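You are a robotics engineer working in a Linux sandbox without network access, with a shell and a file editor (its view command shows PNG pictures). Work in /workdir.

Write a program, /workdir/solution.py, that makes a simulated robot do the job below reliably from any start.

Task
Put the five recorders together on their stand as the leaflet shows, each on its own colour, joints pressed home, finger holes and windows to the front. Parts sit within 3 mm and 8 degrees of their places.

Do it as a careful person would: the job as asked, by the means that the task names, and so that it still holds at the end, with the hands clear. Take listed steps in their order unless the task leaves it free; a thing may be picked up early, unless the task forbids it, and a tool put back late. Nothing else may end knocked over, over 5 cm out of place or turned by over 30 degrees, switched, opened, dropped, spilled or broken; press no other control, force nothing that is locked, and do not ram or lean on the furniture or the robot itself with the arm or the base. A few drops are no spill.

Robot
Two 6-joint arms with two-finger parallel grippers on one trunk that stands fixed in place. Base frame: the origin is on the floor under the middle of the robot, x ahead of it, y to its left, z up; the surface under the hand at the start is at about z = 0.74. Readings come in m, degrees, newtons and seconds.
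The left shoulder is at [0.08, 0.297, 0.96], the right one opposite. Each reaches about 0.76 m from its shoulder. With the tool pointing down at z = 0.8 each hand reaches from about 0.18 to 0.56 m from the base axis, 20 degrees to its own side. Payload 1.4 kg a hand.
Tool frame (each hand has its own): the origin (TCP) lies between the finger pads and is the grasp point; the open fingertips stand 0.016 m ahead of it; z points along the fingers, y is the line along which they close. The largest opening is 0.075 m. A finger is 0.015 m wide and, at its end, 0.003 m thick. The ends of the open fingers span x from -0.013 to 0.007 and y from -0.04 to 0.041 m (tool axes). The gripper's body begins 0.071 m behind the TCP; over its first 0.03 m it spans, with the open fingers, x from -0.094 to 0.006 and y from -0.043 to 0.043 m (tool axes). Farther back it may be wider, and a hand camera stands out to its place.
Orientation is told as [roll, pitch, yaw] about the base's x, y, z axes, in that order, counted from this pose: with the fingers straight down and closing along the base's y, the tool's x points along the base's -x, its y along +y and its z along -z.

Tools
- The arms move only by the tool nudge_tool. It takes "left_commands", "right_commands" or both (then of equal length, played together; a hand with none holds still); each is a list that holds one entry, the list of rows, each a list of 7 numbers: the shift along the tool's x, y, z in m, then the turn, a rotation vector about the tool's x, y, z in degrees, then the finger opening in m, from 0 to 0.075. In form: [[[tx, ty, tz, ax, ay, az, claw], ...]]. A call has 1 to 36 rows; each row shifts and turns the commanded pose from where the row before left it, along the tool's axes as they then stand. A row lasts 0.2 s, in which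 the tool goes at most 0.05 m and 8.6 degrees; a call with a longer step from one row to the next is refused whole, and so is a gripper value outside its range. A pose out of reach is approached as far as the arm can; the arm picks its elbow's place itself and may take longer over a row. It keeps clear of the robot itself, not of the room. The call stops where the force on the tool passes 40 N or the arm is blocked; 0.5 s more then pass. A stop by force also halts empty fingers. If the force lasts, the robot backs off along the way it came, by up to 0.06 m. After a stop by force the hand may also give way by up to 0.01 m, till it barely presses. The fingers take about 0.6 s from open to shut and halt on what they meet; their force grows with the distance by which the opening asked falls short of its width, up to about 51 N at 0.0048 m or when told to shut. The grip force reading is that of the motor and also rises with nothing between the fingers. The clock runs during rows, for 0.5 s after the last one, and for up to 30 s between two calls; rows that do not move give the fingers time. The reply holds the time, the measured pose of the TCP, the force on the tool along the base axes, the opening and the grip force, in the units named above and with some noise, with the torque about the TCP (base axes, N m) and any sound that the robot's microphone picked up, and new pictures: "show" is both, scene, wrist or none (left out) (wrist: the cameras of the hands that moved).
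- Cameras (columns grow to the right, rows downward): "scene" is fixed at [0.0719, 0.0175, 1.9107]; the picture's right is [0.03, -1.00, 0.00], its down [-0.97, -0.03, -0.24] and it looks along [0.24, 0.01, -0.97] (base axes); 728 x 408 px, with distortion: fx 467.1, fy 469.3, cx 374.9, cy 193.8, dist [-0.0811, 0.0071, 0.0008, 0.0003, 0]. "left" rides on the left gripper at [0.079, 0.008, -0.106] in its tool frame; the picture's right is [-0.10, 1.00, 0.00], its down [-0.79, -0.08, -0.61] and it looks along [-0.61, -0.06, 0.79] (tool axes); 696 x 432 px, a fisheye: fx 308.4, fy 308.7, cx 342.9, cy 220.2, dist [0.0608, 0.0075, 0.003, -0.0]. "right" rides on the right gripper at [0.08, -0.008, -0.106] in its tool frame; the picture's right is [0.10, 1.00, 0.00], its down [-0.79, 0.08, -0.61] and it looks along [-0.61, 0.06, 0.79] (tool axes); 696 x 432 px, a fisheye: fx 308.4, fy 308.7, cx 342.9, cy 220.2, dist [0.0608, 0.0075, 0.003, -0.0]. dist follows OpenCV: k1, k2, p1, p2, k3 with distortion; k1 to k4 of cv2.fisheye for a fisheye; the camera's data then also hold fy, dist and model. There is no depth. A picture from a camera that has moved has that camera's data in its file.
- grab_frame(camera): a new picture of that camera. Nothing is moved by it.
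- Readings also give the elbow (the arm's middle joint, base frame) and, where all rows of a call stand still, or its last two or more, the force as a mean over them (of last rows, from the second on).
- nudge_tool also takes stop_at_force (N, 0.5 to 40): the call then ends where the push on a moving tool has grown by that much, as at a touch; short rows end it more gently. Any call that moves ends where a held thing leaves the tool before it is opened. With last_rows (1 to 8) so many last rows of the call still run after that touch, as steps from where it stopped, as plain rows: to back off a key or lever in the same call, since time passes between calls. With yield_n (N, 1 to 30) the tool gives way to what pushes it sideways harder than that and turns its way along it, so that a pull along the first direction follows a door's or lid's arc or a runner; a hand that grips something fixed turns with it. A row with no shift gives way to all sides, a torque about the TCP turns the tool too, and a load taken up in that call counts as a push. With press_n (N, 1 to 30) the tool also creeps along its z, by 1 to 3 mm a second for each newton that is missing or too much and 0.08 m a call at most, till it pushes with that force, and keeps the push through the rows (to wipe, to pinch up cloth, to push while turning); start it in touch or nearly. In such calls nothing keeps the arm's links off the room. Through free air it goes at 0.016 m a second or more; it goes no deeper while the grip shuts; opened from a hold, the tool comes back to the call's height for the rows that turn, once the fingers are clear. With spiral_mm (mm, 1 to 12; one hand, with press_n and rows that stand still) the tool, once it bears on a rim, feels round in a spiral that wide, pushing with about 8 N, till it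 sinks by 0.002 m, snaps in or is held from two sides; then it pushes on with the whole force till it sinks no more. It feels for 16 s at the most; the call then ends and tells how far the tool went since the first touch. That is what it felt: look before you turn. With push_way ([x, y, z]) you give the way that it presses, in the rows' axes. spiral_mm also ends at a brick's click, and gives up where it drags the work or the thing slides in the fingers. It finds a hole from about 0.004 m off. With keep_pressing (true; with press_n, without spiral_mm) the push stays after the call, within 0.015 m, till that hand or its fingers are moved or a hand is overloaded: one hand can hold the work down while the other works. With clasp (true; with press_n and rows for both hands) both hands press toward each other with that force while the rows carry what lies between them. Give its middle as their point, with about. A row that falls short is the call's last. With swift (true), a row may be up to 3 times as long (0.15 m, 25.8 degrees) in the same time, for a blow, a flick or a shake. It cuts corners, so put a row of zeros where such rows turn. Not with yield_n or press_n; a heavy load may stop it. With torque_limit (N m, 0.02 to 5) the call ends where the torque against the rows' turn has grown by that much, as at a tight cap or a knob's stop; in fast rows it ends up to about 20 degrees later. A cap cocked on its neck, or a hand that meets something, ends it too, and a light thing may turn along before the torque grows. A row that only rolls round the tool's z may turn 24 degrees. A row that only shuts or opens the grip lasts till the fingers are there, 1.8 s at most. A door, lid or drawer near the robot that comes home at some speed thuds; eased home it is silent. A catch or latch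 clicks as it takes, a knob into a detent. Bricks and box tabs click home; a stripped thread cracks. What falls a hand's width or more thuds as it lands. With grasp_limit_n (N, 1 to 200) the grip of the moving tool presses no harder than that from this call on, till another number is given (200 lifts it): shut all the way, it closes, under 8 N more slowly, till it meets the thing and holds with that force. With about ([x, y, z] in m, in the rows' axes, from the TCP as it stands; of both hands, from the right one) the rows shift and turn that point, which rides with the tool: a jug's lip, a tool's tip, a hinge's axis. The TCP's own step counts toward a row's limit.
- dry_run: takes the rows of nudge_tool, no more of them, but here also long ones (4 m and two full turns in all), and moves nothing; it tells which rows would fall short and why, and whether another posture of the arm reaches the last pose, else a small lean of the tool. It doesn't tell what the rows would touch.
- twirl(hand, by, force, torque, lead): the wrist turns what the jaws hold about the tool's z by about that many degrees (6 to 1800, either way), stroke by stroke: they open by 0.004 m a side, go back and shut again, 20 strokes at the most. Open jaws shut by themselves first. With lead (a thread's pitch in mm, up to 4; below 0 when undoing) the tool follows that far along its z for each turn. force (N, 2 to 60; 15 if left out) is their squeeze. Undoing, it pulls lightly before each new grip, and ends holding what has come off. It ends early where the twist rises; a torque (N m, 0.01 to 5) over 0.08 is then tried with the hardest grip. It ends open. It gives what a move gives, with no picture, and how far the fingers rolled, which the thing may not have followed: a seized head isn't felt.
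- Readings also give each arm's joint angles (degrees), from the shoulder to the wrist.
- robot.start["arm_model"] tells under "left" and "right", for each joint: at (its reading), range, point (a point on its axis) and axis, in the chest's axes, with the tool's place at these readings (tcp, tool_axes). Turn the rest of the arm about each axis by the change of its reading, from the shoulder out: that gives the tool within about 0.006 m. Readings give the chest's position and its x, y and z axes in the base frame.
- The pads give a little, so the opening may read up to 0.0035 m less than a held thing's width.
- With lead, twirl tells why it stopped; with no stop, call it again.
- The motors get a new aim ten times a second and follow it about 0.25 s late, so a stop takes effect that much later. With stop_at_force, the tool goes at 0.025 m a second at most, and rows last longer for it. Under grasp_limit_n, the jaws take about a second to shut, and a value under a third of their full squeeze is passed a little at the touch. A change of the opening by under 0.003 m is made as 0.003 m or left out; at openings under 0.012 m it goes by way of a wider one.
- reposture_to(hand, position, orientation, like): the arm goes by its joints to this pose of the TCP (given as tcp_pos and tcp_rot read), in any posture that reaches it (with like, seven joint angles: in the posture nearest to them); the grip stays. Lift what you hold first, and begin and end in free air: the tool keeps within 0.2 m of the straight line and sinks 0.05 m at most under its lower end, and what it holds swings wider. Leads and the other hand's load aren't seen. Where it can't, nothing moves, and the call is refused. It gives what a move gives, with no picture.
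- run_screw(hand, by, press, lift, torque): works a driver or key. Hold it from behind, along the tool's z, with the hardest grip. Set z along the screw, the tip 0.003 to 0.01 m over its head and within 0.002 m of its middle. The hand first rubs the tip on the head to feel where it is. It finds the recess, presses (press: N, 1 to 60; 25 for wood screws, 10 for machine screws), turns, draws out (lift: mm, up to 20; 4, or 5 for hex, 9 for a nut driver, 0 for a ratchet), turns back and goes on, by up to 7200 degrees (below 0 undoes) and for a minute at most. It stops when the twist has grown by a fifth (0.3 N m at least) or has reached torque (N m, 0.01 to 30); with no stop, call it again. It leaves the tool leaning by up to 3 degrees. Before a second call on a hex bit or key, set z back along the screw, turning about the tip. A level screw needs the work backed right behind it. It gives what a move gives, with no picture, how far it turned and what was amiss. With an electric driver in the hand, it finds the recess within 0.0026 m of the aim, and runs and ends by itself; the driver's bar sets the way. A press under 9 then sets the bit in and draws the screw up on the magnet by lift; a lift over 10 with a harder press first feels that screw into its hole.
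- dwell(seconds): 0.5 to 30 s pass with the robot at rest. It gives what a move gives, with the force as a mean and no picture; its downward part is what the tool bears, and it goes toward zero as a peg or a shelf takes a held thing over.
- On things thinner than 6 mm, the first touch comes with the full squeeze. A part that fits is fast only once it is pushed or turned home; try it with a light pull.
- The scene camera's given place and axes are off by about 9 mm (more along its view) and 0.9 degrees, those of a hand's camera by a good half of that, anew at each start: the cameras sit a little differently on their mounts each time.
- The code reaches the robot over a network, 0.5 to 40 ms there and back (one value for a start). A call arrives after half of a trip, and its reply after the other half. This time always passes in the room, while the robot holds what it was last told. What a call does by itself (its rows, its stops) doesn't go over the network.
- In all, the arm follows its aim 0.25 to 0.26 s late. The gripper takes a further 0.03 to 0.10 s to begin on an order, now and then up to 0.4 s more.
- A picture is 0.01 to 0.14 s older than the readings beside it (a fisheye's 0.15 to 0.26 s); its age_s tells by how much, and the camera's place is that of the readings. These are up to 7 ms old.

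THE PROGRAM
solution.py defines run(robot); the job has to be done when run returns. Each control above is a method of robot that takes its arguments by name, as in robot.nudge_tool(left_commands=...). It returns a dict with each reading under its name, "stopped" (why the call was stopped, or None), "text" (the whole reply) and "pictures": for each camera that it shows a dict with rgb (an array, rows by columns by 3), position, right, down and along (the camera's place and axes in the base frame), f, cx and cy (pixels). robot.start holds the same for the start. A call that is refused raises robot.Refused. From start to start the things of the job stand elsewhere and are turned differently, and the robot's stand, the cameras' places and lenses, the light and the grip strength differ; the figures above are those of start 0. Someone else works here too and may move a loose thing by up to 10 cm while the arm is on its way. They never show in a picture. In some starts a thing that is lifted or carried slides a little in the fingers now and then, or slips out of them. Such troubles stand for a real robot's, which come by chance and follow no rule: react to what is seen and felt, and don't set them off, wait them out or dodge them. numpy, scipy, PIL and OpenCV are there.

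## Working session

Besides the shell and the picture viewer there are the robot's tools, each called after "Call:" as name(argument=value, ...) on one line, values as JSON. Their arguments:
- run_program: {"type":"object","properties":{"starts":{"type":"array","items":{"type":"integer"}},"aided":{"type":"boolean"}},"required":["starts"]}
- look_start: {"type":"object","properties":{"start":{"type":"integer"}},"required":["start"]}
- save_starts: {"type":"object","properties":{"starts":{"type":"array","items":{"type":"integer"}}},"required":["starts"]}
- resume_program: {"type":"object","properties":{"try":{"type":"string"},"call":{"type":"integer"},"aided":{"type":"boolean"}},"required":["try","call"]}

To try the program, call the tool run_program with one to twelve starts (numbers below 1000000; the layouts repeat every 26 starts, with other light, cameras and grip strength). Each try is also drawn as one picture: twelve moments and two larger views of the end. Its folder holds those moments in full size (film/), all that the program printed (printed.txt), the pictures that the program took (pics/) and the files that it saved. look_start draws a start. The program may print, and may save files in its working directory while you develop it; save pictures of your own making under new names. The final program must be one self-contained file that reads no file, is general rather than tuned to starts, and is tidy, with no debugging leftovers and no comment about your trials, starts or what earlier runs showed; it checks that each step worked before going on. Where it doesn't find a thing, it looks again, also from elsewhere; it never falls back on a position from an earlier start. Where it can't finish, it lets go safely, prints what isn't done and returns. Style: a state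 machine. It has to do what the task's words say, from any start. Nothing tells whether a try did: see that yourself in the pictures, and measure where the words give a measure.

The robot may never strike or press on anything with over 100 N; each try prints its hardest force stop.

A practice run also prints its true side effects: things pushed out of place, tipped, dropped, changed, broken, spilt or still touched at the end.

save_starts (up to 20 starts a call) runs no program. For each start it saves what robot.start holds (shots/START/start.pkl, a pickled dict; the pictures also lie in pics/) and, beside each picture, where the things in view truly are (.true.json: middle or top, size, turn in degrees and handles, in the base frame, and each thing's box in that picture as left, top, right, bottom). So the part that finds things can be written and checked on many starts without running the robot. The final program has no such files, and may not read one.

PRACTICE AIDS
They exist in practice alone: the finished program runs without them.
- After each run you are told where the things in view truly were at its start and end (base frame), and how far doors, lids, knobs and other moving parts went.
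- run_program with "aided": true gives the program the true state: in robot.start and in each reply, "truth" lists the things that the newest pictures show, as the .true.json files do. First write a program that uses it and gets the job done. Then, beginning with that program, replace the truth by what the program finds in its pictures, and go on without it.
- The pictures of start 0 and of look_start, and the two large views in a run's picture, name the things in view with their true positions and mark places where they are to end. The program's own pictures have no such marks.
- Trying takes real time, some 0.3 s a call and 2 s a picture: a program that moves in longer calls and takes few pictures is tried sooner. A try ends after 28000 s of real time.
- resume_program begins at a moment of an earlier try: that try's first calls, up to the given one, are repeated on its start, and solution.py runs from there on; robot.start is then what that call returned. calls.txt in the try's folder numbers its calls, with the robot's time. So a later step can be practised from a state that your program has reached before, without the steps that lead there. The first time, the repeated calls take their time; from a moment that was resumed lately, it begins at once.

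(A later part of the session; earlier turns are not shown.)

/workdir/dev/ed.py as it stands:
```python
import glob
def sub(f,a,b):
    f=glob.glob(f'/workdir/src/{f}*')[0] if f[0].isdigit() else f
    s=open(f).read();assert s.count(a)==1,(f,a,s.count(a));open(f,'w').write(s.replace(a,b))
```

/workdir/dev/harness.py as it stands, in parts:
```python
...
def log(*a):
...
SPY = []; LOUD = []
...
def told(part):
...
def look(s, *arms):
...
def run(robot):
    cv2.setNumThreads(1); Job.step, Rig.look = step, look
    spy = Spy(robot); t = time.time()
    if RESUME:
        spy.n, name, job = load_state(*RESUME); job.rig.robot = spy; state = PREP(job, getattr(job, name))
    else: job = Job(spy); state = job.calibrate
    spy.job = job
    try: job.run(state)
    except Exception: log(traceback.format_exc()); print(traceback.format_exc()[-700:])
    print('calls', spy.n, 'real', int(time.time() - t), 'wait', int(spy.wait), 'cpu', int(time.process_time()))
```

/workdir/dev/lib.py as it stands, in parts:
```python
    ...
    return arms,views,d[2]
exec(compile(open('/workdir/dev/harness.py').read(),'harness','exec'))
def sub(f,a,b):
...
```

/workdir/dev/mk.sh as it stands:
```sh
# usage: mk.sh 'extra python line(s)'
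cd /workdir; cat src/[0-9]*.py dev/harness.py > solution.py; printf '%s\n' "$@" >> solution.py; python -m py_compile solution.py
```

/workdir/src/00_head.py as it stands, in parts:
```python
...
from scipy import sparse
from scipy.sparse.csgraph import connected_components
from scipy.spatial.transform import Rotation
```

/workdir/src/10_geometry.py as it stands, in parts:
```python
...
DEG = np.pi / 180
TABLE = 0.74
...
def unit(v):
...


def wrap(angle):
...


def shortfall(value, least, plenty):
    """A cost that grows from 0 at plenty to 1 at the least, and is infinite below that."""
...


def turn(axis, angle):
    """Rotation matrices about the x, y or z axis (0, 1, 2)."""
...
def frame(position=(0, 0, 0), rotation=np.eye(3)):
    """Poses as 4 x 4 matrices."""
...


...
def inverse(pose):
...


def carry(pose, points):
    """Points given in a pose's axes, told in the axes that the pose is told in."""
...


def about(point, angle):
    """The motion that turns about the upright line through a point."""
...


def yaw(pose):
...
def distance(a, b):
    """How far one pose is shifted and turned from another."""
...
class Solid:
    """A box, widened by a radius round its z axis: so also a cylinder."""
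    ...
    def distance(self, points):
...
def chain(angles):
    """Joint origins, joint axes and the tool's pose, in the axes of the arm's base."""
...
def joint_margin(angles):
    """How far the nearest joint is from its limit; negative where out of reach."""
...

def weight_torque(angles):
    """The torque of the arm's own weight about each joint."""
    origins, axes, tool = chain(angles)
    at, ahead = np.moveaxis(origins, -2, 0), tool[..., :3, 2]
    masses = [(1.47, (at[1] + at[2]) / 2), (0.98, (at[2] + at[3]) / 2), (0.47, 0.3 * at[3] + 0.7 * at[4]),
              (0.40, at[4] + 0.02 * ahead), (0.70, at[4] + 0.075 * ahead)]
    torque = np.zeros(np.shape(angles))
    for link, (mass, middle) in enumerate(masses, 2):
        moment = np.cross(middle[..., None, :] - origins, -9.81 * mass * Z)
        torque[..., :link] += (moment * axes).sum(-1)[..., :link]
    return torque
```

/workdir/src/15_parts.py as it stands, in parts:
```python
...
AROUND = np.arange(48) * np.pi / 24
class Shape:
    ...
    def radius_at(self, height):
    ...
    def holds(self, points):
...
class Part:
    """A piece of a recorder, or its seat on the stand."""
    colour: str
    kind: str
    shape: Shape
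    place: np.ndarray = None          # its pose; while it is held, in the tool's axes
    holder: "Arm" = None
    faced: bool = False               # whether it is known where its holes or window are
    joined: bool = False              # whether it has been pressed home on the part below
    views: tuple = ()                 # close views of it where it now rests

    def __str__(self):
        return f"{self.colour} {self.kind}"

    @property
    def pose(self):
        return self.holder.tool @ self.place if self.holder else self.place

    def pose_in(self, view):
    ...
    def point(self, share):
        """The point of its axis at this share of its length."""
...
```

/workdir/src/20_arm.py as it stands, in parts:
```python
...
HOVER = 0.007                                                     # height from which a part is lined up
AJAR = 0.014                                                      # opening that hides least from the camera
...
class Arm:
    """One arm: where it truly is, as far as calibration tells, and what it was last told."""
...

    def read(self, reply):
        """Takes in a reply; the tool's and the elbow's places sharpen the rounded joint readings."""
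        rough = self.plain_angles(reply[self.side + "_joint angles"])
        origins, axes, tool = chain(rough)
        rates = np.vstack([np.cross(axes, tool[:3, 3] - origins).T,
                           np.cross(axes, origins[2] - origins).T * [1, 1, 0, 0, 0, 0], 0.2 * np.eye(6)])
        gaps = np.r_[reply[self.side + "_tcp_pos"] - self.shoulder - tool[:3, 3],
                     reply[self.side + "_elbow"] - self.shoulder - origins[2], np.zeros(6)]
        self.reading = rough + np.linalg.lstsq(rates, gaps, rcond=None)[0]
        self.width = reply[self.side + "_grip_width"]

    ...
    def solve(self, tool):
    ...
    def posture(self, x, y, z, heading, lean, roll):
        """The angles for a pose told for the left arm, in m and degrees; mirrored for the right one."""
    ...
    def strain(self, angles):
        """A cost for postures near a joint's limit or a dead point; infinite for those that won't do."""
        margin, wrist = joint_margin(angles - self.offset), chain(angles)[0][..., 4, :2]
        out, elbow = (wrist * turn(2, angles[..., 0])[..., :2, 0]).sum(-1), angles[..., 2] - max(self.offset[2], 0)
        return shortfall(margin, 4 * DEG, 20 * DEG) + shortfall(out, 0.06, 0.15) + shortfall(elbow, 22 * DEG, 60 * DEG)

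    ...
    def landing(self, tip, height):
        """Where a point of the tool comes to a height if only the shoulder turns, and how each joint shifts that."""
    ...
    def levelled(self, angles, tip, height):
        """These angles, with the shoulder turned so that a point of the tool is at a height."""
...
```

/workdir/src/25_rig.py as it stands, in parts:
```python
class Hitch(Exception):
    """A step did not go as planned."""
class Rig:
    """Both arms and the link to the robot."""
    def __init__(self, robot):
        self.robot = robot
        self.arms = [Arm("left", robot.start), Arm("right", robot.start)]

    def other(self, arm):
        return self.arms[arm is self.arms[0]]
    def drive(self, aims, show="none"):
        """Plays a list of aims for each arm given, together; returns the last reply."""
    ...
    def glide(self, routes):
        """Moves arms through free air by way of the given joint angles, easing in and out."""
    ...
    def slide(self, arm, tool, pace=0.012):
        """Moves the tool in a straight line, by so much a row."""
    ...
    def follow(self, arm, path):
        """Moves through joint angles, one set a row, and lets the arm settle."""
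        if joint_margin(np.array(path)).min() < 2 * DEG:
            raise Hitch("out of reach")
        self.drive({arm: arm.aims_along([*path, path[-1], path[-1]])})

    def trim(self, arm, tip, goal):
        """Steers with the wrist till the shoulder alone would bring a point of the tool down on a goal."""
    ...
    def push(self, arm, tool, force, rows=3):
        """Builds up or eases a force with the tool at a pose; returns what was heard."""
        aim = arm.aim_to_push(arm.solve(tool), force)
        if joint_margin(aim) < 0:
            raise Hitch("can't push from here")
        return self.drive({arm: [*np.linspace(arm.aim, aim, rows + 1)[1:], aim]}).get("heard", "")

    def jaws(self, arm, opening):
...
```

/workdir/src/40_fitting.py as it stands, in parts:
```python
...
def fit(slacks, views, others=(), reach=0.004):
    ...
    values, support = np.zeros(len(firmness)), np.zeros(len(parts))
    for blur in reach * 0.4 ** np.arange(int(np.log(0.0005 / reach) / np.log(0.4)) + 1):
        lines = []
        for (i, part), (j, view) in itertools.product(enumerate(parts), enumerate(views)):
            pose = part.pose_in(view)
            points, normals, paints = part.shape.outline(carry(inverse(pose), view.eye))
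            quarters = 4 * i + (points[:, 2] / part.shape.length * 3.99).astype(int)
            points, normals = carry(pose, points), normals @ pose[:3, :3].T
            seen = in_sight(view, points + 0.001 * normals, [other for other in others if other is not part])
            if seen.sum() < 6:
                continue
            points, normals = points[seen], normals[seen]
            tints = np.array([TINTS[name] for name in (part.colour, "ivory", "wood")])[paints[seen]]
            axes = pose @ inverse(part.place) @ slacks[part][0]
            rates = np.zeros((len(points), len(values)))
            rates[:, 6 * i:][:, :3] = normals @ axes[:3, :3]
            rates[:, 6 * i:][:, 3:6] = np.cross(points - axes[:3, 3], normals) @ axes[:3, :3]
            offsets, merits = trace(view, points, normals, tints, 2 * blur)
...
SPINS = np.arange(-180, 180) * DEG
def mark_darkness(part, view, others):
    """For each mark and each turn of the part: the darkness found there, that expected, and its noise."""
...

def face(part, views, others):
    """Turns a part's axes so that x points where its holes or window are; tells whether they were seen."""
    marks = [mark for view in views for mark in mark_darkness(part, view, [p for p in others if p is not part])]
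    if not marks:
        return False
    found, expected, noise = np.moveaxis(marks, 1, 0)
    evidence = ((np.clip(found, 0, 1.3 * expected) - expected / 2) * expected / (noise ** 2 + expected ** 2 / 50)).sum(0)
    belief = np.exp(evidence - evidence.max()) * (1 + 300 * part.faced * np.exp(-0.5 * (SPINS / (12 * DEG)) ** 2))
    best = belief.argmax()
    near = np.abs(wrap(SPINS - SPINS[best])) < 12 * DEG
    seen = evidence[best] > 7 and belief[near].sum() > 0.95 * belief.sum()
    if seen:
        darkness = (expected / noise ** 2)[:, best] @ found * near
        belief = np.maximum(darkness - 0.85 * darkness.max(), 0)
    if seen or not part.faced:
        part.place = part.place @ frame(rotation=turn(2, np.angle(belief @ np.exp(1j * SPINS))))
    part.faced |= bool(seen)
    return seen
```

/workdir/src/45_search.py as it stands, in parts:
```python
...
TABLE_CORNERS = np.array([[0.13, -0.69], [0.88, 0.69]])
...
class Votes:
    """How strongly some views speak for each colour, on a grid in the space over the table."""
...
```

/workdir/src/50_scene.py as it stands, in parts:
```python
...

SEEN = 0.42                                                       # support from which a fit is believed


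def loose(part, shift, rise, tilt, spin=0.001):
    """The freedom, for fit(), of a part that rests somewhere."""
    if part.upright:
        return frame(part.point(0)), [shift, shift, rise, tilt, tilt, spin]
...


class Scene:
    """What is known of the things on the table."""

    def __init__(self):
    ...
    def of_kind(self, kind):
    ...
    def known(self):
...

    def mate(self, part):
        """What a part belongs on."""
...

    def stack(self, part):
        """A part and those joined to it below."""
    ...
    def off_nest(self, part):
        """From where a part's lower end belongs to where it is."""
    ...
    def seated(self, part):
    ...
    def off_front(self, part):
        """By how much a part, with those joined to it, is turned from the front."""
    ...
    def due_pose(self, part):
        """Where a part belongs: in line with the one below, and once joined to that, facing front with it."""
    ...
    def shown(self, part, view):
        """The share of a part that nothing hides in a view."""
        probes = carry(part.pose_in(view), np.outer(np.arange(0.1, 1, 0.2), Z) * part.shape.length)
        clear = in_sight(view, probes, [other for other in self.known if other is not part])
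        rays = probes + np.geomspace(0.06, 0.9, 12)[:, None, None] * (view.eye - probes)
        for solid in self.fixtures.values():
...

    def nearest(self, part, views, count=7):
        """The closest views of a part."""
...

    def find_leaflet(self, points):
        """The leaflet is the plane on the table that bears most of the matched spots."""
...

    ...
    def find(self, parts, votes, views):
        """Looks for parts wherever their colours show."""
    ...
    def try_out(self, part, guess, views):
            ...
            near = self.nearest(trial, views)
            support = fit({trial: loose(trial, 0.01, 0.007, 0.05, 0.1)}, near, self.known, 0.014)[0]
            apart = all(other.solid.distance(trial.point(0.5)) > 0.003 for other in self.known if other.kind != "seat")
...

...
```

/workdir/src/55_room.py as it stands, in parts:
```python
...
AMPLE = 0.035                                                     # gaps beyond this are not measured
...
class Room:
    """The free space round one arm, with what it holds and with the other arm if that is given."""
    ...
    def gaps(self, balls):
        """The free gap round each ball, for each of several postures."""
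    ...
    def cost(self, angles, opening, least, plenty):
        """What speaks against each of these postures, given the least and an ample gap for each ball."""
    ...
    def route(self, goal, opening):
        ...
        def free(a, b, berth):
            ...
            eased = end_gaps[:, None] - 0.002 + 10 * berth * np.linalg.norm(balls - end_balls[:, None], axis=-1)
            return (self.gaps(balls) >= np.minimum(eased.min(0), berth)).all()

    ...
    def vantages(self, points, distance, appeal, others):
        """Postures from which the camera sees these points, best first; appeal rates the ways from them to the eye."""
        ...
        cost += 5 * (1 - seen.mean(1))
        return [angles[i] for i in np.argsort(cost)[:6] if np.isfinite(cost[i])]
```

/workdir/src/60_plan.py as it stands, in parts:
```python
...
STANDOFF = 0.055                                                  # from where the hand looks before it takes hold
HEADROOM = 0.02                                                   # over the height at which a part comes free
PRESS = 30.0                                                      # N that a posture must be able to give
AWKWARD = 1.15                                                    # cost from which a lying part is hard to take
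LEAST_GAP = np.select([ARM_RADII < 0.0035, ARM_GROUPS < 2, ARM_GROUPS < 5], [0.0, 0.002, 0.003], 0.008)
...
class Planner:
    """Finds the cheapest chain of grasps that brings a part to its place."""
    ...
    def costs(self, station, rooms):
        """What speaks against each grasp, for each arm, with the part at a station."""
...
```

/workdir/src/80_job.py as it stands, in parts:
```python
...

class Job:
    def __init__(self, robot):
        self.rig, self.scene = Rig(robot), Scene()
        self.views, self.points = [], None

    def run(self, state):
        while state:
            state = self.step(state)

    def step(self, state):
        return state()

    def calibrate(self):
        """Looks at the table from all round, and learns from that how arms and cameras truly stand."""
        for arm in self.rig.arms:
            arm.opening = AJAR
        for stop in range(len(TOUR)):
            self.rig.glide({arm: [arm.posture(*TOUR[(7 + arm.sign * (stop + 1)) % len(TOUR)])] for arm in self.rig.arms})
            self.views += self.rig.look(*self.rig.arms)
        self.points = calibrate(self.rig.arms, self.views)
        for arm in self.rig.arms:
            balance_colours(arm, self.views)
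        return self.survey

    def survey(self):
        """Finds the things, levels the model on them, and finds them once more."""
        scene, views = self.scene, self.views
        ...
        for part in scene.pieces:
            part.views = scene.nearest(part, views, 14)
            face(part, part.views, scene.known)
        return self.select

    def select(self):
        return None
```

```bash
cd /workdir/dev; python - <<'E'
from ed import sub
sub('00','from scipy.sparse','from scipy.ndimage import maximum_filter1d\nfrom scipy.sparse')
sub('15','''    views: tuple = ()                 # close views of it where it now rests
''','''    doubt: np.ndarray = 0.0           # till it is faced: what has spoken against each side being its front
''')
sub('25','''Arm("right", robot.start)]
''','''Arm("right", robot.start)]
        self.heard = ""
''')
sub('25','''    def read(self, reply):
''','''    def read(self, reply):
        self.heard += str(reply.get("heard", ""))
''')
sub('25','''; returns what was heard."""''','''."""''')
sub('25','''return self.drive({arm: [*np.linspace(arm.aim, aim, rows + 1)[1:], aim]}).get("heard", "")''','''self.drive({arm: [*np.linspace(arm.aim, aim, rows + 1)[1:], aim]})''')
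sub('25','''joint_margin(np.array(path)).min() < 2 * DEG''','''joint_margin(path - arm.offset).min() < 1.5 * DEG''')
sub('40','''            if seen.sum() < 6:''','''            for other in others:
                if other.colour == part.colour and other.kind != part.kind:
                    seen &= ~other.shape.holds(carry(inverse(other.pose_in(view)), points))
            if seen.sum() < 6:''')
s=open('../src/40_fitting.py').read()
s=s[:s.index('def face(')]+'''def face(part, views, others):
    """Turns a part's axes so that x points where its holes or window are; tells whether they were seen."""
    marks = []
    for view in views:
        twin = replace(part)
        if fit({twin: (twin.place, [0.001] * 3 + [0.004] * 3)}, [view], others, 0.002)[0] > 0.3:
            marks += mark_darkness(twin, view, others)
    if not marks:
        return False
    found, expected, noise = np.moveaxis(marks, 1, 0)
    evidence = ((np.clip(found, 0, 1.3 * expected) - expected / 2) * expected / (noise ** 2 + expected ** 2 / 50)).sum(0)
    against = np.minimum(maximum_filter1d(evidence, 25, mode="wrap"), 0)
    part.faced &= bool(part.kind == "head" or against[len(SPINS) // 2] > -12)
    odds = evidence + part.doubt + np.log1p(300 * part.faced * np.exp(-0.5 * (SPINS / (12 * DEG)) ** 2))
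    belief, best = np.exp(odds - odds.max()), odds.argmax()
    near = np.abs(wrap(SPINS - SPINS[best])) < 12 * DEG
    seen = bool(evidence[best] > 7 and belief[near].sum() > 0.95 * belief.sum())
    if seen:
        darkness = (expected / noise ** 2)[:, best] @ found * near
        belief = np.maximum(darkness - 0.85 * darkness.max(), 0)
    if seen or not part.faced:
        spin = np.angle(belief @ np.exp(1j * SPINS))
        part.place = part.place @ frame(rotation=turn(2, spin))
        part.faced, part.doubt = seen, np.roll(part.doubt + against, -round(spin / DEG)) * (not seen)
    return seen
'''
open('../src/40_fitting.py','w').write(s)
sub('40','''[other for other in others if other is not part])''','''[other for other in others if str(other) != str(part)])''')
sub('50','''    def mate(self, part):''','''    def besides(self, part):
        return [other for other in self.known if other is not part]

    def mate(self, part):''')
sub('50','''[other for other in self.known if other is not part])
        rays''','''self.besides(part))
        rays''')
sub('50','''def loose(part, shift, rise, tilt, spin=0.001):
    """The freedom, for fit(), of a part that rests somewhere."""
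''','''def loose(part, shift, rise, tilt):
    """The freedom, for fit(), of a part that rests somewhere. Only a head's outline tells its spin."""
    spin = 15 * shift if part.kind == "head" else 0.0001
''')
sub('50','loose(trial, 0.01, 0.007, 0.05, 0.1)','loose(trial, 0.01, 0.007, 0.05)')
sub('50','''class Scene:''','''def gripped(part, shift):
    """The freedom, for fit(), of a part between the fingers."""
    axis = part.place[:3, 2]
    across = unit(np.cross(Y, axis))
    return (frame(rotation=np.column_stack([across, np.cross(axis, across), axis])),
            np.multiply([1, 0.3, 1, 8, 25, 15 if part.kind == "head" else 0.01], shift))


class Scene:''')
sub('50','''    def find_leaflet(self''','''    def let_go(self, part):
        """Notes that a part, with those joined to it, rests where it is."""
        for each in reversed(self.stack(part)):
            each.place, each.holder = each.pose, None
            if self.seated(each):
                each.place = frame(each.point(0) - self.off_nest(each), turn(2, yaw(each.pose)))

    def sight(self, part, views):
        """Brings a resting part's pose up to date; tells whether the views show it about there."""
        for shift in (0.002, 0.007):
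            trial = replace(part)
            if fit({trial: loose(trial, shift, 0.001, 3 * shift)}, views, self.known, 2 * shift)[0] > SEEN:
                part.place = trial.place
                return True
        return False

    def gauge(self, part, views, mate=None):
        """Measures how a part lies in the fingers, and with that where its mate stands."""
        parts = [part] + [mate] * bool(mate)
        before = [each.place for each in parts]
        square = twist([0, 0, 0, *np.cross(Y, part.place[:3, 2]) * part.place[1, 2]])
        results = []
        for shift, motion in [(0.002, frame()), (0.006, frame()), (0.006, square)]:
            for each, place in zip(parts, before):
                each.place = motion @ place if each is part else place
            slacks = {each: gripped(each, shift) if each is part else loose(each, 0.002, 0.001, 0.01) for each in parts}
            results.append((fit(slacks, views, self.known, 2 * shift).min(), [each.place for each in parts]))
            if results[-1][0] > SEEN + 0.1:
                break
        support, places = max(results, key=lambda result: result[0])
        for each, place in zip(parts, places if support > GLIMPSED else before):
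            each.place = place
        if support <= GLIMPSED:
            raise Hitch("it isn't seen in the fingers as it should be")
        return [face(each, views, self.besides(each)) for each in parts]

    def gone(self, views):
        """The loose parts that these views should show and don't."""
        for part in self.known:
            if not part.holder and not self.seated(part):
                clear = [view for view in views
                         if np.linalg.norm(view.eye - part.point(0.5)) < 0.38 and self.shown(part, view) == 1]
                trial = replace(part)
                if clear and fit({trial: loose(trial, 0.002, 0.001, 0.01)}, clear, self.known)[0] < GLIMPSED:
                    yield part

    def find_leaflet(self''')
sub('50','''SEEN = 0.42                                                       # support from which a fit is believed
''','''SEEN = 0.42                                                       # support from which a fit is believed
GLIMPSED = 0.27                                                   # support that will do where a part is expected
''')
sub('55','''            return (self.gaps(balls) >= np.minimum(eased.min(0), berth)).all()''','''            return (self.gaps(balls) >= np.minimum(eased.min(0), berth)).all() and outreach(way).min() > 0.04''')
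sub('55','''        return [angles[i] for i in np.argsort(cost)[:6] if np.isfinite(cost[i])]''','''        return [(cost[i], arm, angles[i]) for i in np.argsort(cost)[:4] if np.isfinite(cost[i])]''')
sub('20','''        margin, wrist = joint_margin(angles - self.offset), chain(angles)[0][..., 4, :2]
        out, elbow = (wrist * turn(2, angles[..., 0])[..., :2, 0]).sum(-1), angles[..., 2] - max(self.offset[2], 0)
        return shortfall(margin, 4 * DEG, 20 * DEG) + shortfall(out, 0.06, 0.15) + shortfall(elbow, 22 * DEG, 60 * DEG)''','''        return (shortfall(joint_margin(angles - self.offset), 4 * DEG, 20 * DEG) + shortfall(outreach(angles), 0.06, 0.15)
                + shortfall(angles[..., 2] - max(self.offset[2], 0), 22 * DEG, 60 * DEG))''')
sub('10','''def weight_torque(''','''def outreach(angles):
    """How far the wrist is ahead of the first joint's axis."""
    return (chain(angles)[0][..., 4, :] * turn(2, angles[..., 0])[..., 0]).sum(-1)


def weight_torque(''')
E
cd ..; cat > src/70_pilot.py <<'E'


# ------------------------------------------------------------ getting around

PARK = (0.25, 0.56, 1.06, 30, 35, 0)


class Pilot:
    """Takes the arms from place to place, clear of everything known."""

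    def __init__(self, rig, scene):
        self.rig, self.scene = rig, scene
        self.unknown = []                                         # room in which a missing part may be

    def room(self, arm):
        return Room(self.scene, arm, self.rig.other(arm), to_come=self.unknown)

    def go(self, arm, angles, opening):
        route = joint_margin(angles - arm.offset) > 2 * DEG and self.room(arm).route(angles, max(opening, arm.width))
        if not route:
            return False
        arm.opening = opening
        self.rig.glide({arm: route})
        return True

    def park(self, *arms):
        for arm in arms:
            if np.abs(arm.angles - arm.posture(*PARK)).max() > 3 * DEG and not self.go(arm, arm.posture(*PARK), AJAR):
                raise Hitch(f"the {arm.side} arm has no free way back")

    def post(self, arms, points, distance, appeal, others):
        """Brings the camera of one of these arms to where it sees some points; returns that arm."""
        found = [each for arm in arms for each in self.room(arm).vantages(np.array(points), distance, appeal, others)]
        for _, arm, angles in sorted(found, key=lambda each: each[0]):
            if self.go(arm, angles, AJAR):
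                return arm
        raise Hitch("there is no place to look from")
E
python - <<'E'
s=open('/workdir/src/80_job.py').read()
head=s[:s.index('class Job:')].rstrip()+'''
FACING = {"foot": 6 * DEG, "body": 6 * DEG, "head": 2.5 * DEG}    # a recorder is trued up once it is whole
PATIENCE = 6                                                      # hitches with one part before it is given up


'''
mid=s[s.index('    def calibrate(self)'):s.index('    def select(self)')].replace('''            part.views = scene.nearest(part, views, 14)
            face(part, part.views, scene.known)
''','''            face(part, scene.nearest(part, views, 10), scene.besides(part))
        self.views = []
''')
open('/workdir/src/80_job.py','w').write(head+'''class Job:
    """Each state is a method that returns the next state."""

    def __init__(self, robot):
        self.rig, self.scene = Rig(robot), Scene()
        self.pilot = Pilot(self.rig, self.scene)
        self.views, self.points = [], None
        stages = [("head", True), ("foot", False), ("head", True), ("body", False), ("head", False)]
        self.agenda = [(part, early) for kind, early in stages for part in self.scene.of_kind(kind)]
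        self.part, self.move, self.missing = None, None, []
        self.hitches, self.shunned = Counter(), defaultdict(list)
        self.reached_in = False                                   # whether the fingers are beside a part

    def run(self, state):
        while state:
            state = self.step(state)

    def step(self, state):
        try:
            return state()
        except (Hitch, self.rig.robot.Refused) as hitch:
            print(f"{self.part}, {state.__name__}: {hitch}")
            self.hitches[self.part] += 1
            return self.recover if self.part and self.hitches[self.part] < 2 * PATIENCE else None

'''+mid+'''    def done(self, part):
        scene = self.scene
        if any(scene.mate(other) is part and scene.seated(other) for other in scene.pieces):
            return True
        return (scene.seated(part) and (part.joined or part.kind == "foot") and part.faced
                and abs(scene.off_front(part)) < FACING[part.kind])

    def select(self):
        """Turns to the next part, in the leaflet's order."""
        while self.agenda and not self.missing:
            self.part, early = self.agenda[0]
            if self.hitches[self.part] < PATIENCE and self.part.place is not None:
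                if early:
                    return self.foresee
                if self.scene.seated(self.scene.mate(self.part)) and not self.done(self.part):
                    return self.plan
            self.agenda.pop(0)
        return self.locate if self.missing else self.finish

    def foresee(self):
        """Plans to bring a head nearer now if the growing recorders would bar the way to it."""
        scene, part = self.scene, self.part
        to_come = [replace(other, place=scene.due_pose(other)).solid for other in scene.pieces if other is not part]
        planner = Planner(scene, self.rig.arms, part, self.shunned[part], to_come)
        move = planner.costs(planner.source, planner.later_rooms).min() > AWKWARD and planner.plan(to_table=True)
        if move and self.hitches[part] < PATIENCE / 2:
            self.move = move
            return self.approach
        self.agenda.pop(0)
        return self.select

    def plan(self):
        part = self.part
        move = Planner(self.scene, self.rig.arms, part, self.shunned[part]).plan()
        if not move:
            raise Hitch("no way to move it is found")
        self.move = move
        return self.transport if part.holder else self.approach

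    def approach(self):
        """Brings the open hand close, and makes sure that things are as planned for."""
        part, move, arm = self.part, self.move, self.move.arm
        self.hitches[part] += 0.25
        self.pilot.park(self.rig.other(arm))
        if not self.pilot.go(arm, arm.solve(part.pose @ move.grasp @ frame(-STANDOFF * Z)), move.opening):
            raise Hitch("there is no free way to it")
        self.take_stock(self.rig.look(arm))
        shift, turned = distance(move.source.pose @ move.grasp, part.pose @ move.grasp)
        as_planned = shift < 0.006 and turned < (8 if part.faced else 30) * DEG
        return self.grasp if as_planned and not self.missing and not self.done(part) else self.select

    def take_stock(self, views):
        """Updates the part at hand from new views, and notes what is missing; tells whether its front was seen."""
        scene, part = self.scene, self.part
        before = yaw(part.pose)
        found = scene.sight(part, views)
        self.missing += [part] * (not found) + [other for other in scene.gone(views) if other is not part]
        seen = found and face(part, views, scene.besides(part))
        for below in scene.stack(part)[1:]:
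            below.place = about(below.point(0), yaw(part.pose) - before) @ below.place
        return seen

    def grasp(self):
        part, move, arm = self.part, self.move, self.move.arm
        tool = part.pose @ frame(rotation=turn(2, yaw(inverse(part.pose) @ move.source.pose))) @ move.grasp
        self.reached_in = True
        for _ in range(3):
            if distance(arm.tool, tool)[0] > 0.0015:
                self.rig.slide(arm, tool)
        if distance(arm.tool, tool)[0] > 0.005:
            raise Hitch("the hand doesn't get there")
        self.rig.jaws(arm, 0.0)
        if arm.width < 2 * part.shape.radius_at(move.grasp[2, 3]) - 0.005:
            raise Hitch("the fingers have missed it")
        for each in self.scene.stack(part):
            each.place, each.holder = inverse(arm.tool) @ each.place, arm
        return self.twist if part.upright and distance(move.source.pose, move.target.pose)[0] < 0.008 else self.lift

    def target_tool(self, height=0.0):
        """The tool's pose that holds the part at this height over its target."""
        part, move = self.part, self.move
        pose = move.target.pose @ frame(rotation=turn(2, yaw(move.grasp @ part.place)))
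        if move.target.mate:
            due = self.scene.due_pose(part)
            pose = due if move.last else frame(due[:3, 3], pose[:3, :3])
        return frame(height * Z) @ pose @ inverse(part.place)

    def grip_changed(self):
        shift, turned = distance(self.move.grasp, inverse(self.part.place))
        return shift > 0.008 or turned > (14 if self.part.faced else 35) * DEG

    def twist(self):
        """Turns the part where it stands, as far as there is room for."""
        part, move, arm = self.part, self.move, self.move.arm
        angle = wrap(yaw(self.target_tool() @ inverse(arm.tool)))
        angles = np.linspace(0, angle, int(abs(angle) / (4 * DEG)) + 2)
        tools = about(part.point(0), angles) @ arm.tool
        room = Room(self.scene, arm, self.rig.other(arm), without=self.scene.stack(part))
        free = [np.isfinite(room.cost(arm.solve(tools @ frame(-back * Z)), move.opening, LEAST_GAP - 0.001, AMPLE))
                for back in (0, STANDOFF)]
        ends = np.flatnonzero(np.cumprod(free[0]) * free[1])
        if not ends.any():
            self.shunned[part].append((arm, arm.tool))
            return self.release
        tools = tools[:ends[-1] + 1]
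        self.rig.follow(arm, arm.solve(np.concatenate([frame(0.003 * Z) @ tools, frame(-0.001 * Z) @ tools[-1:]])))
        return self.release

    def lift(self):
        arm = self.move.arm
        self.rig.slide(arm, frame((self.move.source.depth + HEADROOM) * Z) @ arm.tool, 0.008)
        self.scene.gauge(self.part, self.rig.look(arm))
        return self.plan if self.grip_changed() else self.transport

    def transport(self):
        arm, target = self.move.arm, self.move.target
        self.pilot.park(self.rig.other(arm))
        if not self.pilot.go(arm, arm.solve(self.target_tool(target.depth + HEADROOM)), 0.0):
            raise Hitch("there is no free way to its place")
        return self.align if target.mate else self.set_down

    def set_down(self):
        """Stands or lays the part on the table, to take it anew."""
        arm = self.move.arm
        self.scene.gauge(self.part, self.rig.look(arm))
        if self.grip_changed():
            return self.plan
        self.rig.slide(arm, self.target_tool(HOVER))
        self.rig.follow(arm, [arm.levelled(arm.angles, self.part.place[:3, 3], self.part.point(0)[2] - drop)
                              for drop in np.linspace(0, self.part.bottom - TABLE + 0.002, 4)[1:]])
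        return self.release

    def align(self):
        """Lines the part up over its mate, seen by its own hand's camera and from the side by the other."""
        part, arm, target = self.part, self.move.arm, self.move.target
        mate, mouth = target.mate, target.mate.point(1)
        own_way, front = unit((carry(arm.tool, arm.mount[:3, 3]) - mouth) * [1, 1, 0]), mate.pose[:3, 0]

        def appeal(ways):
            return 2.5 * np.abs(ways @ np.cross(Z, own_way)) - ways[:, 2] + 1.5 * np.minimum(ways @ front, 0.6)

        self.pilot.post([self.rig.other(arm)], mouth + np.outer([-0.04, -0.02, 0, 0.01, 0.02, 0.04], Z), 0.18, appeal,
                        [other for other in self.scene.known if other not in (part, mate)])
        for _ in range(6):
            self.scene.gauge(part, self.rig.look(*self.rig.arms), mate)
            if self.grip_changed():
                return self.plan
            tip, mouth, hover = part.place[:3, 3], mate.point(1), self.target_tool(target.depth + HOVER)
            shift, turned = distance(arm.tool, hover)
            if shift > 0.008 or turned > 2.5 * DEG:
                self.rig.slide(arm, hover)
            elif np.linalg.norm(arm.landing(tip, mouth[2])[0] - mouth) < 0.0008:
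                return self.insert
            self.rig.trim(arm, tip, mouth)
        raise Hitch("it doesn't come into line")

    def insert(self):
        part, move, arm = self.part, self.move, self.move.arm
        self.rig.heard = ""
        self.rig.follow(arm, [arm.levelled(arm.angles, part.place[:3, 3], move.target.mate.point(1)[2] - 0.004)])
        self.rig.slide(arm, self.target_tool(-0.0015 if part.kind == "foot" else 0.001), 0.004)
        if self.scene.off_nest(part)[2] > 0.005:
            raise Hitch("it doesn't slide on")
        return self.match if move.last and part.kind != "foot" else self.release

    def match(self):
        """Makes sure that the joint is straight and the holes are in line, before it is pressed."""
        part, arm, mate = self.part, self.move.arm, self.move.target.mate
        for _ in range(3):
            self.scene.gauge(part, self.rig.look(*self.rig.arms), mate)
            if np.linalg.norm(self.scene.off_nest(part)[:2]) > 0.003:
                raise Hitch("it has missed the joint")
            if abs(wrap(yaw(part.pose) - yaw(mate.pose))) < 3 * DEG or "snap" in self.rig.heard:
                break
            self.rig.slide(arm, self.target_tool(0.003))
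        return self.press

    def press(self):
        """Presses harder step by step, holding the part in line, till the joint snaps home."""
        arm, tool, aside = self.move.arm, self.target_tool(), np.zeros(3)
        for force in np.arange(10, PRESS + 5, 4):
            drift = (arm.tool - tool)[:3, 3]
            if "snap" in self.rig.heard or np.linalg.norm(drift) > 0.012:
                break
            aside -= 200 * drift * [1, 1, 0]
            self.rig.push(arm, tool, aside - force * Z)
        self.rig.push(arm, tool, np.zeros(3), 8)
        self.part.joined = "snap" in self.rig.heard
        return self.release

    def release(self):
        arm = self.move.arm
        self.scene.let_go(self.part)
        self.rig.jaws(arm, self.move.opening)
        self.rig.slide(arm, arm.tool @ frame(-STANDOFF * Z))
        self.reached_in = False
        return self.check

    def check(self):
        """Looks whether the part has stayed where it was put."""
        seen = self.take_stock(self.rig.look(self.move.arm))
        return self.inspect if self.move.last and not seen and not self.missing else self.select

    def inspect(self):
        """Looks at the part from the side on which its holes or window should be."""
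        part, front = self.part, self.part.pose[:3, 0]
        self.pilot.park(self.move.arm, self.rig.other(self.move.arm))
        arm = self.pilot.post(self.rig.arms, [part.point(share) for share in (0.2, 0.5, 0.65, 0.9)], 0.18,
                              lambda ways: 3 * ways @ front, self.scene.besides(part))
        self.take_stock(self.rig.look(arm))
        return self.select

    def locate(self):
        """Looks for a missing part: first round where it was, then all over the table."""
        scene, part = self.scene, self.missing.pop(0)
        last = part.point(0.5) * [1, 1, 0] + TABLE * Z
        self.pilot.park(self.move.arm, self.rig.other(self.move.arm))
        self.pilot.unknown = [Solid(frame(last), (0.12, 0.12, part.shape.length))]
        for middle in [last] + [np.array([x, y, TABLE]) for x in (0.33, 0.62) for y in (0.42, 0, -0.42)]:
            views = []
            for _ in range(3):
                used = [unit(view.eye - middle) for view in views]
                arm = self.pilot.post(self.rig.arms, middle + 0.03 * Z + 0.1 * turn(2, AROUND[::6])[..., 0], 0.3,
                                      lambda ways: 2 * ways[:, 2] - sum(3 * np.maximum(ways @ way, 0) ** 6 for way in used), [])
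                views += self.rig.look(arm)
                self.pilot.park(arm)
            if part.place is None or not scene.sight(part, views):
                part.faced, part.doubt = part.kind == "head", 0.0
                scene.find([part], Votes(views, np.clip(middle[:2] + [[-0.24], [0.24]], *TABLE_CORNERS)), views)
            if part.place is not None:
                face(part, views, scene.besides(part))
                break
        self.pilot.unknown = []
        return self.select

    def recover(self):
        """Gets back to a known state after a hitch."""
        part, arm = self.part, self.move.arm
        if part.holder and arm.width > part.shape.radius:
            if part.joined or "snap" in self.rig.heard and self.scene.seated(part):
                part.joined = part.kind != "foot"
                return self.release
            mouth = self.scene.mate(part).point(1)
            if np.linalg.norm((part.point(0) - mouth)[:2]) < 0.02:
                self.rig.slide(arm, frame(max(mouth[2] + HEADROOM - part.bottom, 0) * Z) @ arm.tool, 0.008)
            self.shunned[part].append((arm, arm.tool))
            return self.plan
        self.shunned[part].append((arm, self.move.source.pose @ self.move.grasp))
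        return self.release if self.reached_in else self.select

    def finish(self):
        self.pilot.park(self.move.arm, self.rig.other(self.move.arm))
        for part in self.scene.pieces:
            if not self.done(part):
                print(f"Not done: the {part}")
        return None
''')
E
cat >> dev/harness.py <<'E'
def mm(v): return (np.asarray(v) * 1e3).round(1)
def tell(m):
    p = m.part; g = m.grasp; lean = np.degrees(np.arctan2(-g[2, 0], -g[2, 2])); sk = np.degrees(np.arcsin(g[2, 1])); ro = np.degrees(np.arcsin((p.pose @ g)[2, 1]))
    return m.arm.side[0].upper() + f'{lean:.0f}/{g[2,3]/p.shape.length:.2f}' + (f'(sk{sk:.0f},ro{ro:.0f},sh{np.hypot(*g[:2,3])*1e3:.0f})' if abs(sk) > 5 or abs(ro) > 8 else '') + ('!' if m.last else 's' if m.target.mate else 't' if m.target.pose[2, 2] > .9 else 'l') + f' c{m.cost:.1f}'
def hook(owner, name, after):
    f = getattr(owner, name) if owner else globals()[name]
    def g(*a, **k):
        t = time.process_time(); r = f(*a, **k); after(r, time.process_time() - t, *a); return r
    setattr(owner, name, g) if owner else globals().update({name: g})
hook(Planner, 'plan', lambda r, t, *a: log('  plan', r and tell(r), f'{t:.1f}s'))
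hook(Room, 'route', lambda r, t, *a: (not r or t > 1) and log('  route', r and len(r), f'{t:.1f}s'))
hook(Rig, 'jaws', lambda r, t, s, arm, w: w or log('  width', mm(arm.width)))
hook(Rig, 'trim', lambda r, t, s, arm, tip, goal: log('  trim', mm(arm.landing(tip, goal[2])[0] - goal)[:2], 'h', mm(carry(arm.tool, tip)[2] - goal[2])))
hook(Rig, 'push', lambda r, t, s, arm, tool, F, *a: log('  push', F, 'drift', mm((arm.tool - tool)[:3, 3]), SPY and told(SPY[0].job.part)))
_fit, _face = fit, face
def fit(slacks, views, others=(), reach=0.004):
    who = sys._getframe(1).f_code.co_name; old = [p.pose for p in slacks]; r = _fit(slacks, views, others, reach)
    if who in ('sight', 'gauge') or who == 'gone' and r[0] < .35:
        log('  ' + who, *[f'{p if who == "gone" else p.kind} {s:.2f} d{mm(p.point(0) - o[:3, 3])} r{distance(p.pose, o)[1] / DEG:.1f}' for p, s, o in zip(slacks, r, old)])
    return r
def face(part, views, others):
    old = part.pose; r = _face(part, views, others)
    if part.kind != 'seat' and sys._getframe(1).f_code.co_name != 'survey': log('  face', part.kind, 'seen' if r else 'kept' if part.faced else 'guess', f'{yaw(inverse(old) @ part.pose) / DEG:+.0f} ->{wrap(yaw(part.pose) - np.pi) / DEG:.1f}', SPY and told(part))
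    return r
E
python - <<'E'
import sys;sys.path.insert(0,'/workdir/dev')
from ed import sub
sub('/workdir/dev/harness.py',"    spy.job = job\n","    spy.job = job\n    import builtins; globals()['print'] = lambda *a, **k: (builtins.print(*a, **k), k or log('PRINT', *a))\n")
E
sh dev/mk.sh "STOP=lambda job,s: sum(int(v) for v in job.hitches.values())>3"
```

```text
(no output)
```

Call:
run_program(starts=[2], aided=true)

```text
start 2: the program ran to its end; ended at 894 s after 370 calls; force stops 0; side effects: none; picture: runs/020_start2/film.png
truly, at the start (base frame, m): red recorder foot middle [0.378, 0.267, 0.765], turned 65.0 degrees; cream recorder foot middle [0.406, -0.1, 0.773], turned 129.0 degrees; brown recorder foot middle [0.341, -0.223, 0.773], turned -65.0 degrees; blue recorder foot middle [0.421, 0.514, 0.773], turned 52.0 degrees; green recorder foot middle [0.358, -0.328, 0.765], turned 58.0 degrees; red recorder body middle [0.558, -0.319, 0.817], turned -86.0 degrees; red recorder head middle [0.41, 0.374, 0.753], turned 153.0 degrees; cream recorder body middle [0.632, -0.297, 0.835], turned -123.0 degrees; cream recorder head middle [0.509, 0.269, 0.755], turned 145.0 degrees; brown recorder body middle [0.614, -0.425, 0.835], turned -78.0 degrees; brown recorder head middle [0.343, 0.045, 0.755], turned 149.0 degrees; blue recorder body middle [0.623, -0.361, 0.835], turned -108.0 degrees; blue recorder head middle [0.33, 0.251, 0.755], turned 83.0 degrees; green recorder body middle [0.549, -0.384, 0.817], turned -70.0 degrees; green recorder head middle [0.375, 0.148, 0.753], turned -156.0 degrees; recorder stand middle [0.5, 0.0, 0.773], turned -90.0 degrees
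truly, at the end (base frame, m): red recorder foot middle [0.5, 0.148, 0.789], turned -113.0 degrees; cream recorder foot middle [0.501, 0.074, 0.797], turned -85.0 degrees; brown recorder foot middle [0.5, 0.0, 0.797], turned -85.0 degrees; blue recorder foot middle [0.5, -0.074, 0.797], turned -91.0 degrees; green recorder foot middle [0.499, -0.148, 0.789], turned -92.0 degrees; red recorder body middle [0.499, 0.148, 0.867], turned -94.0 degrees; cream recorder body middle [0.632, -0.297, 0.835], turned -123.0 degrees; cream recorder head middle [0.509, 0.269, 0.755], turned 145.0 degrees; brown recorder body middle [0.614, -0.426, 0.835], turned -78.0 degrees; brown recorder head middle [0.343, 0.045, 0.755], turned 149.0 degrees; blue recorder body middle [0.623, -0.361, 0.835], turned -108.0 degrees; blue recorder head middle [0.33, 0.251, 0.755], turned 83.0 degrees; green recorder body middle [0.549, -0.385, 0.817], turned -70.0 degrees; green recorder head middle [0.375, 0.148, 0.753], turned -156.0 degrees; recorder stand middle [0.5, 0.0, 0.773], turned -90.0 degrees; recorder leaflet middle [0.777, 0.131, 0.873], turned -75.0 degrees
red foot, align: out of reach
calls 370 real 985 wait 903 cpu 78
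```

```bash
cd /workdir; wc runs/020_start2/log.txt; grep -v -E 'SELECT|FORESEE| PLAN' runs/020_start2/log.txt | sed -E 's/ +/ /g; s/\[ /[/g; s/ \]/]/g' | head -95 | cut -c1-130
```

```text
  487  5611 27893 runs/020_start2/log.txt
0 CALIBRATE None
28 SURVEY None
28 plan L40/0.85! c0.0 0.1s
28 APPROACH red foot [foot [378 267 765] y155 t0] 
31 sight foot 0.52 d[-0.5 -1.3 0.5] r0.2
31 face foot guess +12 ->165.6 [foot [378 267 765] y155 t0]
31 GRASP red foot [foot [378 267 765] y155 t0] 
35 width 22.0
35 LIFT red foot [foot [377 268 765] y155 t0] 
37 gauge foot 0.45 d[-0.5 1.3 0.1] r1.0
37 gauge foot 0.46 d[-1. 1.4 0.2] r1.1
37 gauge foot 0.46 d[-1. 1.4 0.2] r0.9
37 face foot guess -5 ->160.4 [foot [375 268 784] y155 t0]
37 TRANSPORT red foot [foot [375 268 784] y155 t0] 
38 ALIGN red foot [foot [500 148 840] y-7 t1] 
40 gauge foot 0.49 d[0.2 0.1 -1.1] r1.7 seat 0.40 d[-1.5 -0.4 -1.] r0.2
40 gauge foot 0.50 d[0.3 -0. -1.2] r2.1 seat 0.41 d[-1.5 -0.6 -1.1] r0.2
40 gauge foot 0.50 d[0.5 -0.1 -1.2] r2.2 seat 0.41 d[-1.4 -0.6 -1.1] r0.2
40 face foot guess +10 ->9.5 [foot [500 148 840] y-7 t1]
40 PRINT red foot, align: out of reach
40 RECOVER red foot [foot [500 148 840] y-7 t1] 
41 plan L41/0.86s c1.0 0.1s
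41 TRANSPORT red foot [foot [499 148 841] y-7 t1] 
43 ALIGN red foot [foot [496 149 836] y73 t1] 
45 gauge foot 0.43 d[0.1 0.1 0.6] r0.7 seat 0.43 d[2.6 -0.5 0.] r0.4
45 gauge foot 0.45 d[0.1 0.1 0.7] r1.0 seat 0.42 d[2.5 -0.5 0.1] r0.2
45 gauge foot 0.45 d[0.5 0.8 0.6] r1.5 seat 0.42 d[2.5 -0.5 0.1] r0.2
45 face foot guess +0 ->89.6 [foot [496 150 836] y73 t1]
47 trim [0.1 -0.1] h 9.1
48 gauge foot 0.43 d[0.4 -0.3 0.1] r0.4 seat 0.43 d[-0.1 0. -0.1] r0.3
48 gauge foot 0.45 d[0.4 -0.3 0.1] r0.6 seat 0.43 d[-0.1 0. -0.1] r0.3
48 gauge foot 0.45 d[0.8 0.5 0.1] r1.0 seat 0.43 d[-0.1 0. -0.1] r0.3
48 face foot guess -1 ->87.8 [foot [504 147 831] y72 t1]
48 INSERT red foot [foot [504 147 831] y72 t1] 
50 RELEASE red foot [foot [501 148 790] y72 t1] 
52 CHECK red foot [foot [500 148 789] y72 t0] 
53 sight foot 0.57 d[-1.2 1.1 1.2] r0.0
53 face foot guess -3 ->85.2 [foot [500 148 789] y72 t0]
53 plan L50/0.85! c0.0 0.1s
53 APPROACH red foot [foot [500 148 789] y72 t0] 
56 sight foot 0.57 d[-0.7 -0.6 0.1] r0.2
56 face foot seen -12 ->73.2 [foot [500 148 789] y72 t0]
56 plan L50/0.85! c0.0 0.1s
56 APPROACH red foot [foot [500 148 789] y72 t0] 
58 sight foot 0.57 d[0.7 -1.1 0.2] r0.0
58 face foot seen +1 ->73.8 [foot [500 148 789] y72 t0]
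58 GRASP red foot [foot [500 148 789] y72 t0] 
61 width 22.4
61 TWIST red foot [foot [501 148 790] y71 t1] 
62 RELEASE red foot [foot [500 147 790] y-4 t2] 
64 CHECK red foot [foot [500 148 789] y-4 t0] 
65 sight foot 0.56 d[-1.9 0.7 1.1] r0.1
65 face foot seen -2 ->-3.0 [foot [500 148 789] y-4 t0]
65 plan L35/0.85! c0.0 0.2s
65 APPROACH cream foot [foot [406 -100 773] y-141 t0] 
67 sight foot 0.51 d[-0.4 0.5 0.9] r0.3
67 face foot seen +7 ->-145.1 [foot [406 -100 773] y-141 t0]
67 GRASP cream foot [foot [406 -100 773] y-141 t0] 
71 width 25.6
71 LIFT cream foot [foot [406 -100 773] y-141 t0] 
73 gauge foot 0.51 d[-0.1 0.8 0.4] r0.7
73 gauge foot 0.52 d[-0.1 1.1 0.6] r0.8
73 gauge foot 0.52 d[-0. 1. 0.6] r0.8
73 face foot seen -21 ->-166.0 [foot [405 -98 790] y-140 t0]
73 plan L34/0.83! c0.5 0.1s
73 TRANSPORT cream foot [foot [405 -98 790] y-140 t0] 
74 ALIGN cream foot [foot [496 77 851] y25 t1] 
74 route 3 7.3s
76 gauge foot 0.41 d[-0.4 1.1 -1.2] r1.6 seat 0.39 d[0.7 -0.6 -1.1] r0.2
76 gauge foot 0.42 d[-0.4 1.2 -1.4] r2.3 seat 0.40 d[0.7 -0.5 -1.2] r0.2
76 gauge foot 0.42 d[-0.2 1. -1.4] r2.1 seat 0.40 d[0.7 -0.5 -1.2] r0.2
76 face foot seen +24 ->22.8 [foot [496 77 851] y25 t1]
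76 plan L36/0.85! c0.0 0.1s
76 TRANSPORT cream foot [foot [496 77 851] y25 t1] 
78 ALIGN cream foot [foot [496 75 855] y1 t1] 
78 route None 5.0s
80 gauge foot 0.40 d[0.9 -0.7 -0.6] r1.0 seat 0.35 d[1.1 0.6 -0.4] r0.2
80 gauge foot 0.41 d[1. -0.9 -0.7] r1.3 seat 0.37 d[1.1 0.7 -0.6] r0.2
80 gauge foot 0.41 d[0.5 -0.1 -0.7] r1.0 seat 0.38 d[1.1 0.7 -0.6] r0.2
80 face foot seen -4 ->-5.4 [foot [497 75 856] y0 t1]
85 trim [0.3 -0.3] h 5.4
86 gauge foot 0.38 d[-0.4 0.1 0.4] r0.3 seat 0.32 d[0.3 0.4 -0.3] r0.2
86 gauge foot 0.40 d[-0.4 0.2 0.5] r0.6 seat 0.33 d[0.3 0.5 -0.3] r0.1
86 gauge foot 0.40 d[-0.5 0.3 0.4] r0.7 seat 0.34 d[0.3 0.5 -0.3] r0.1
86 face foot seen +0 ->-0.5 [foot [502 73 845] y5 t3]
86 INSERT cream foot [foot [502 73 845] y5 t3] 
88 RELEASE cream foot [foot [500 74 797] y5 t2] 
90 CHECK cream foot [foot [500 74 797] y5 t0] 
91 sight foot 0.46 d[-3.2 -1.5 1.8] r0.0
91 face foot kept -0 ->-1.1 [foot [500 74 797] y5 t0]
91 INSPECT cream foot [foot [500 74 797] y5 t0] 
95 sight foot 0.51 d[-0.6 -2.5 0.1] r0.2
95 face foot seen +3 ->1.6 [foot [500 74 797] y5 t0]
95 plan L40/0.85! c0.0 0.2s
95 APPROACH brown foot [foot [341 -223 773] y25 t0] 
```

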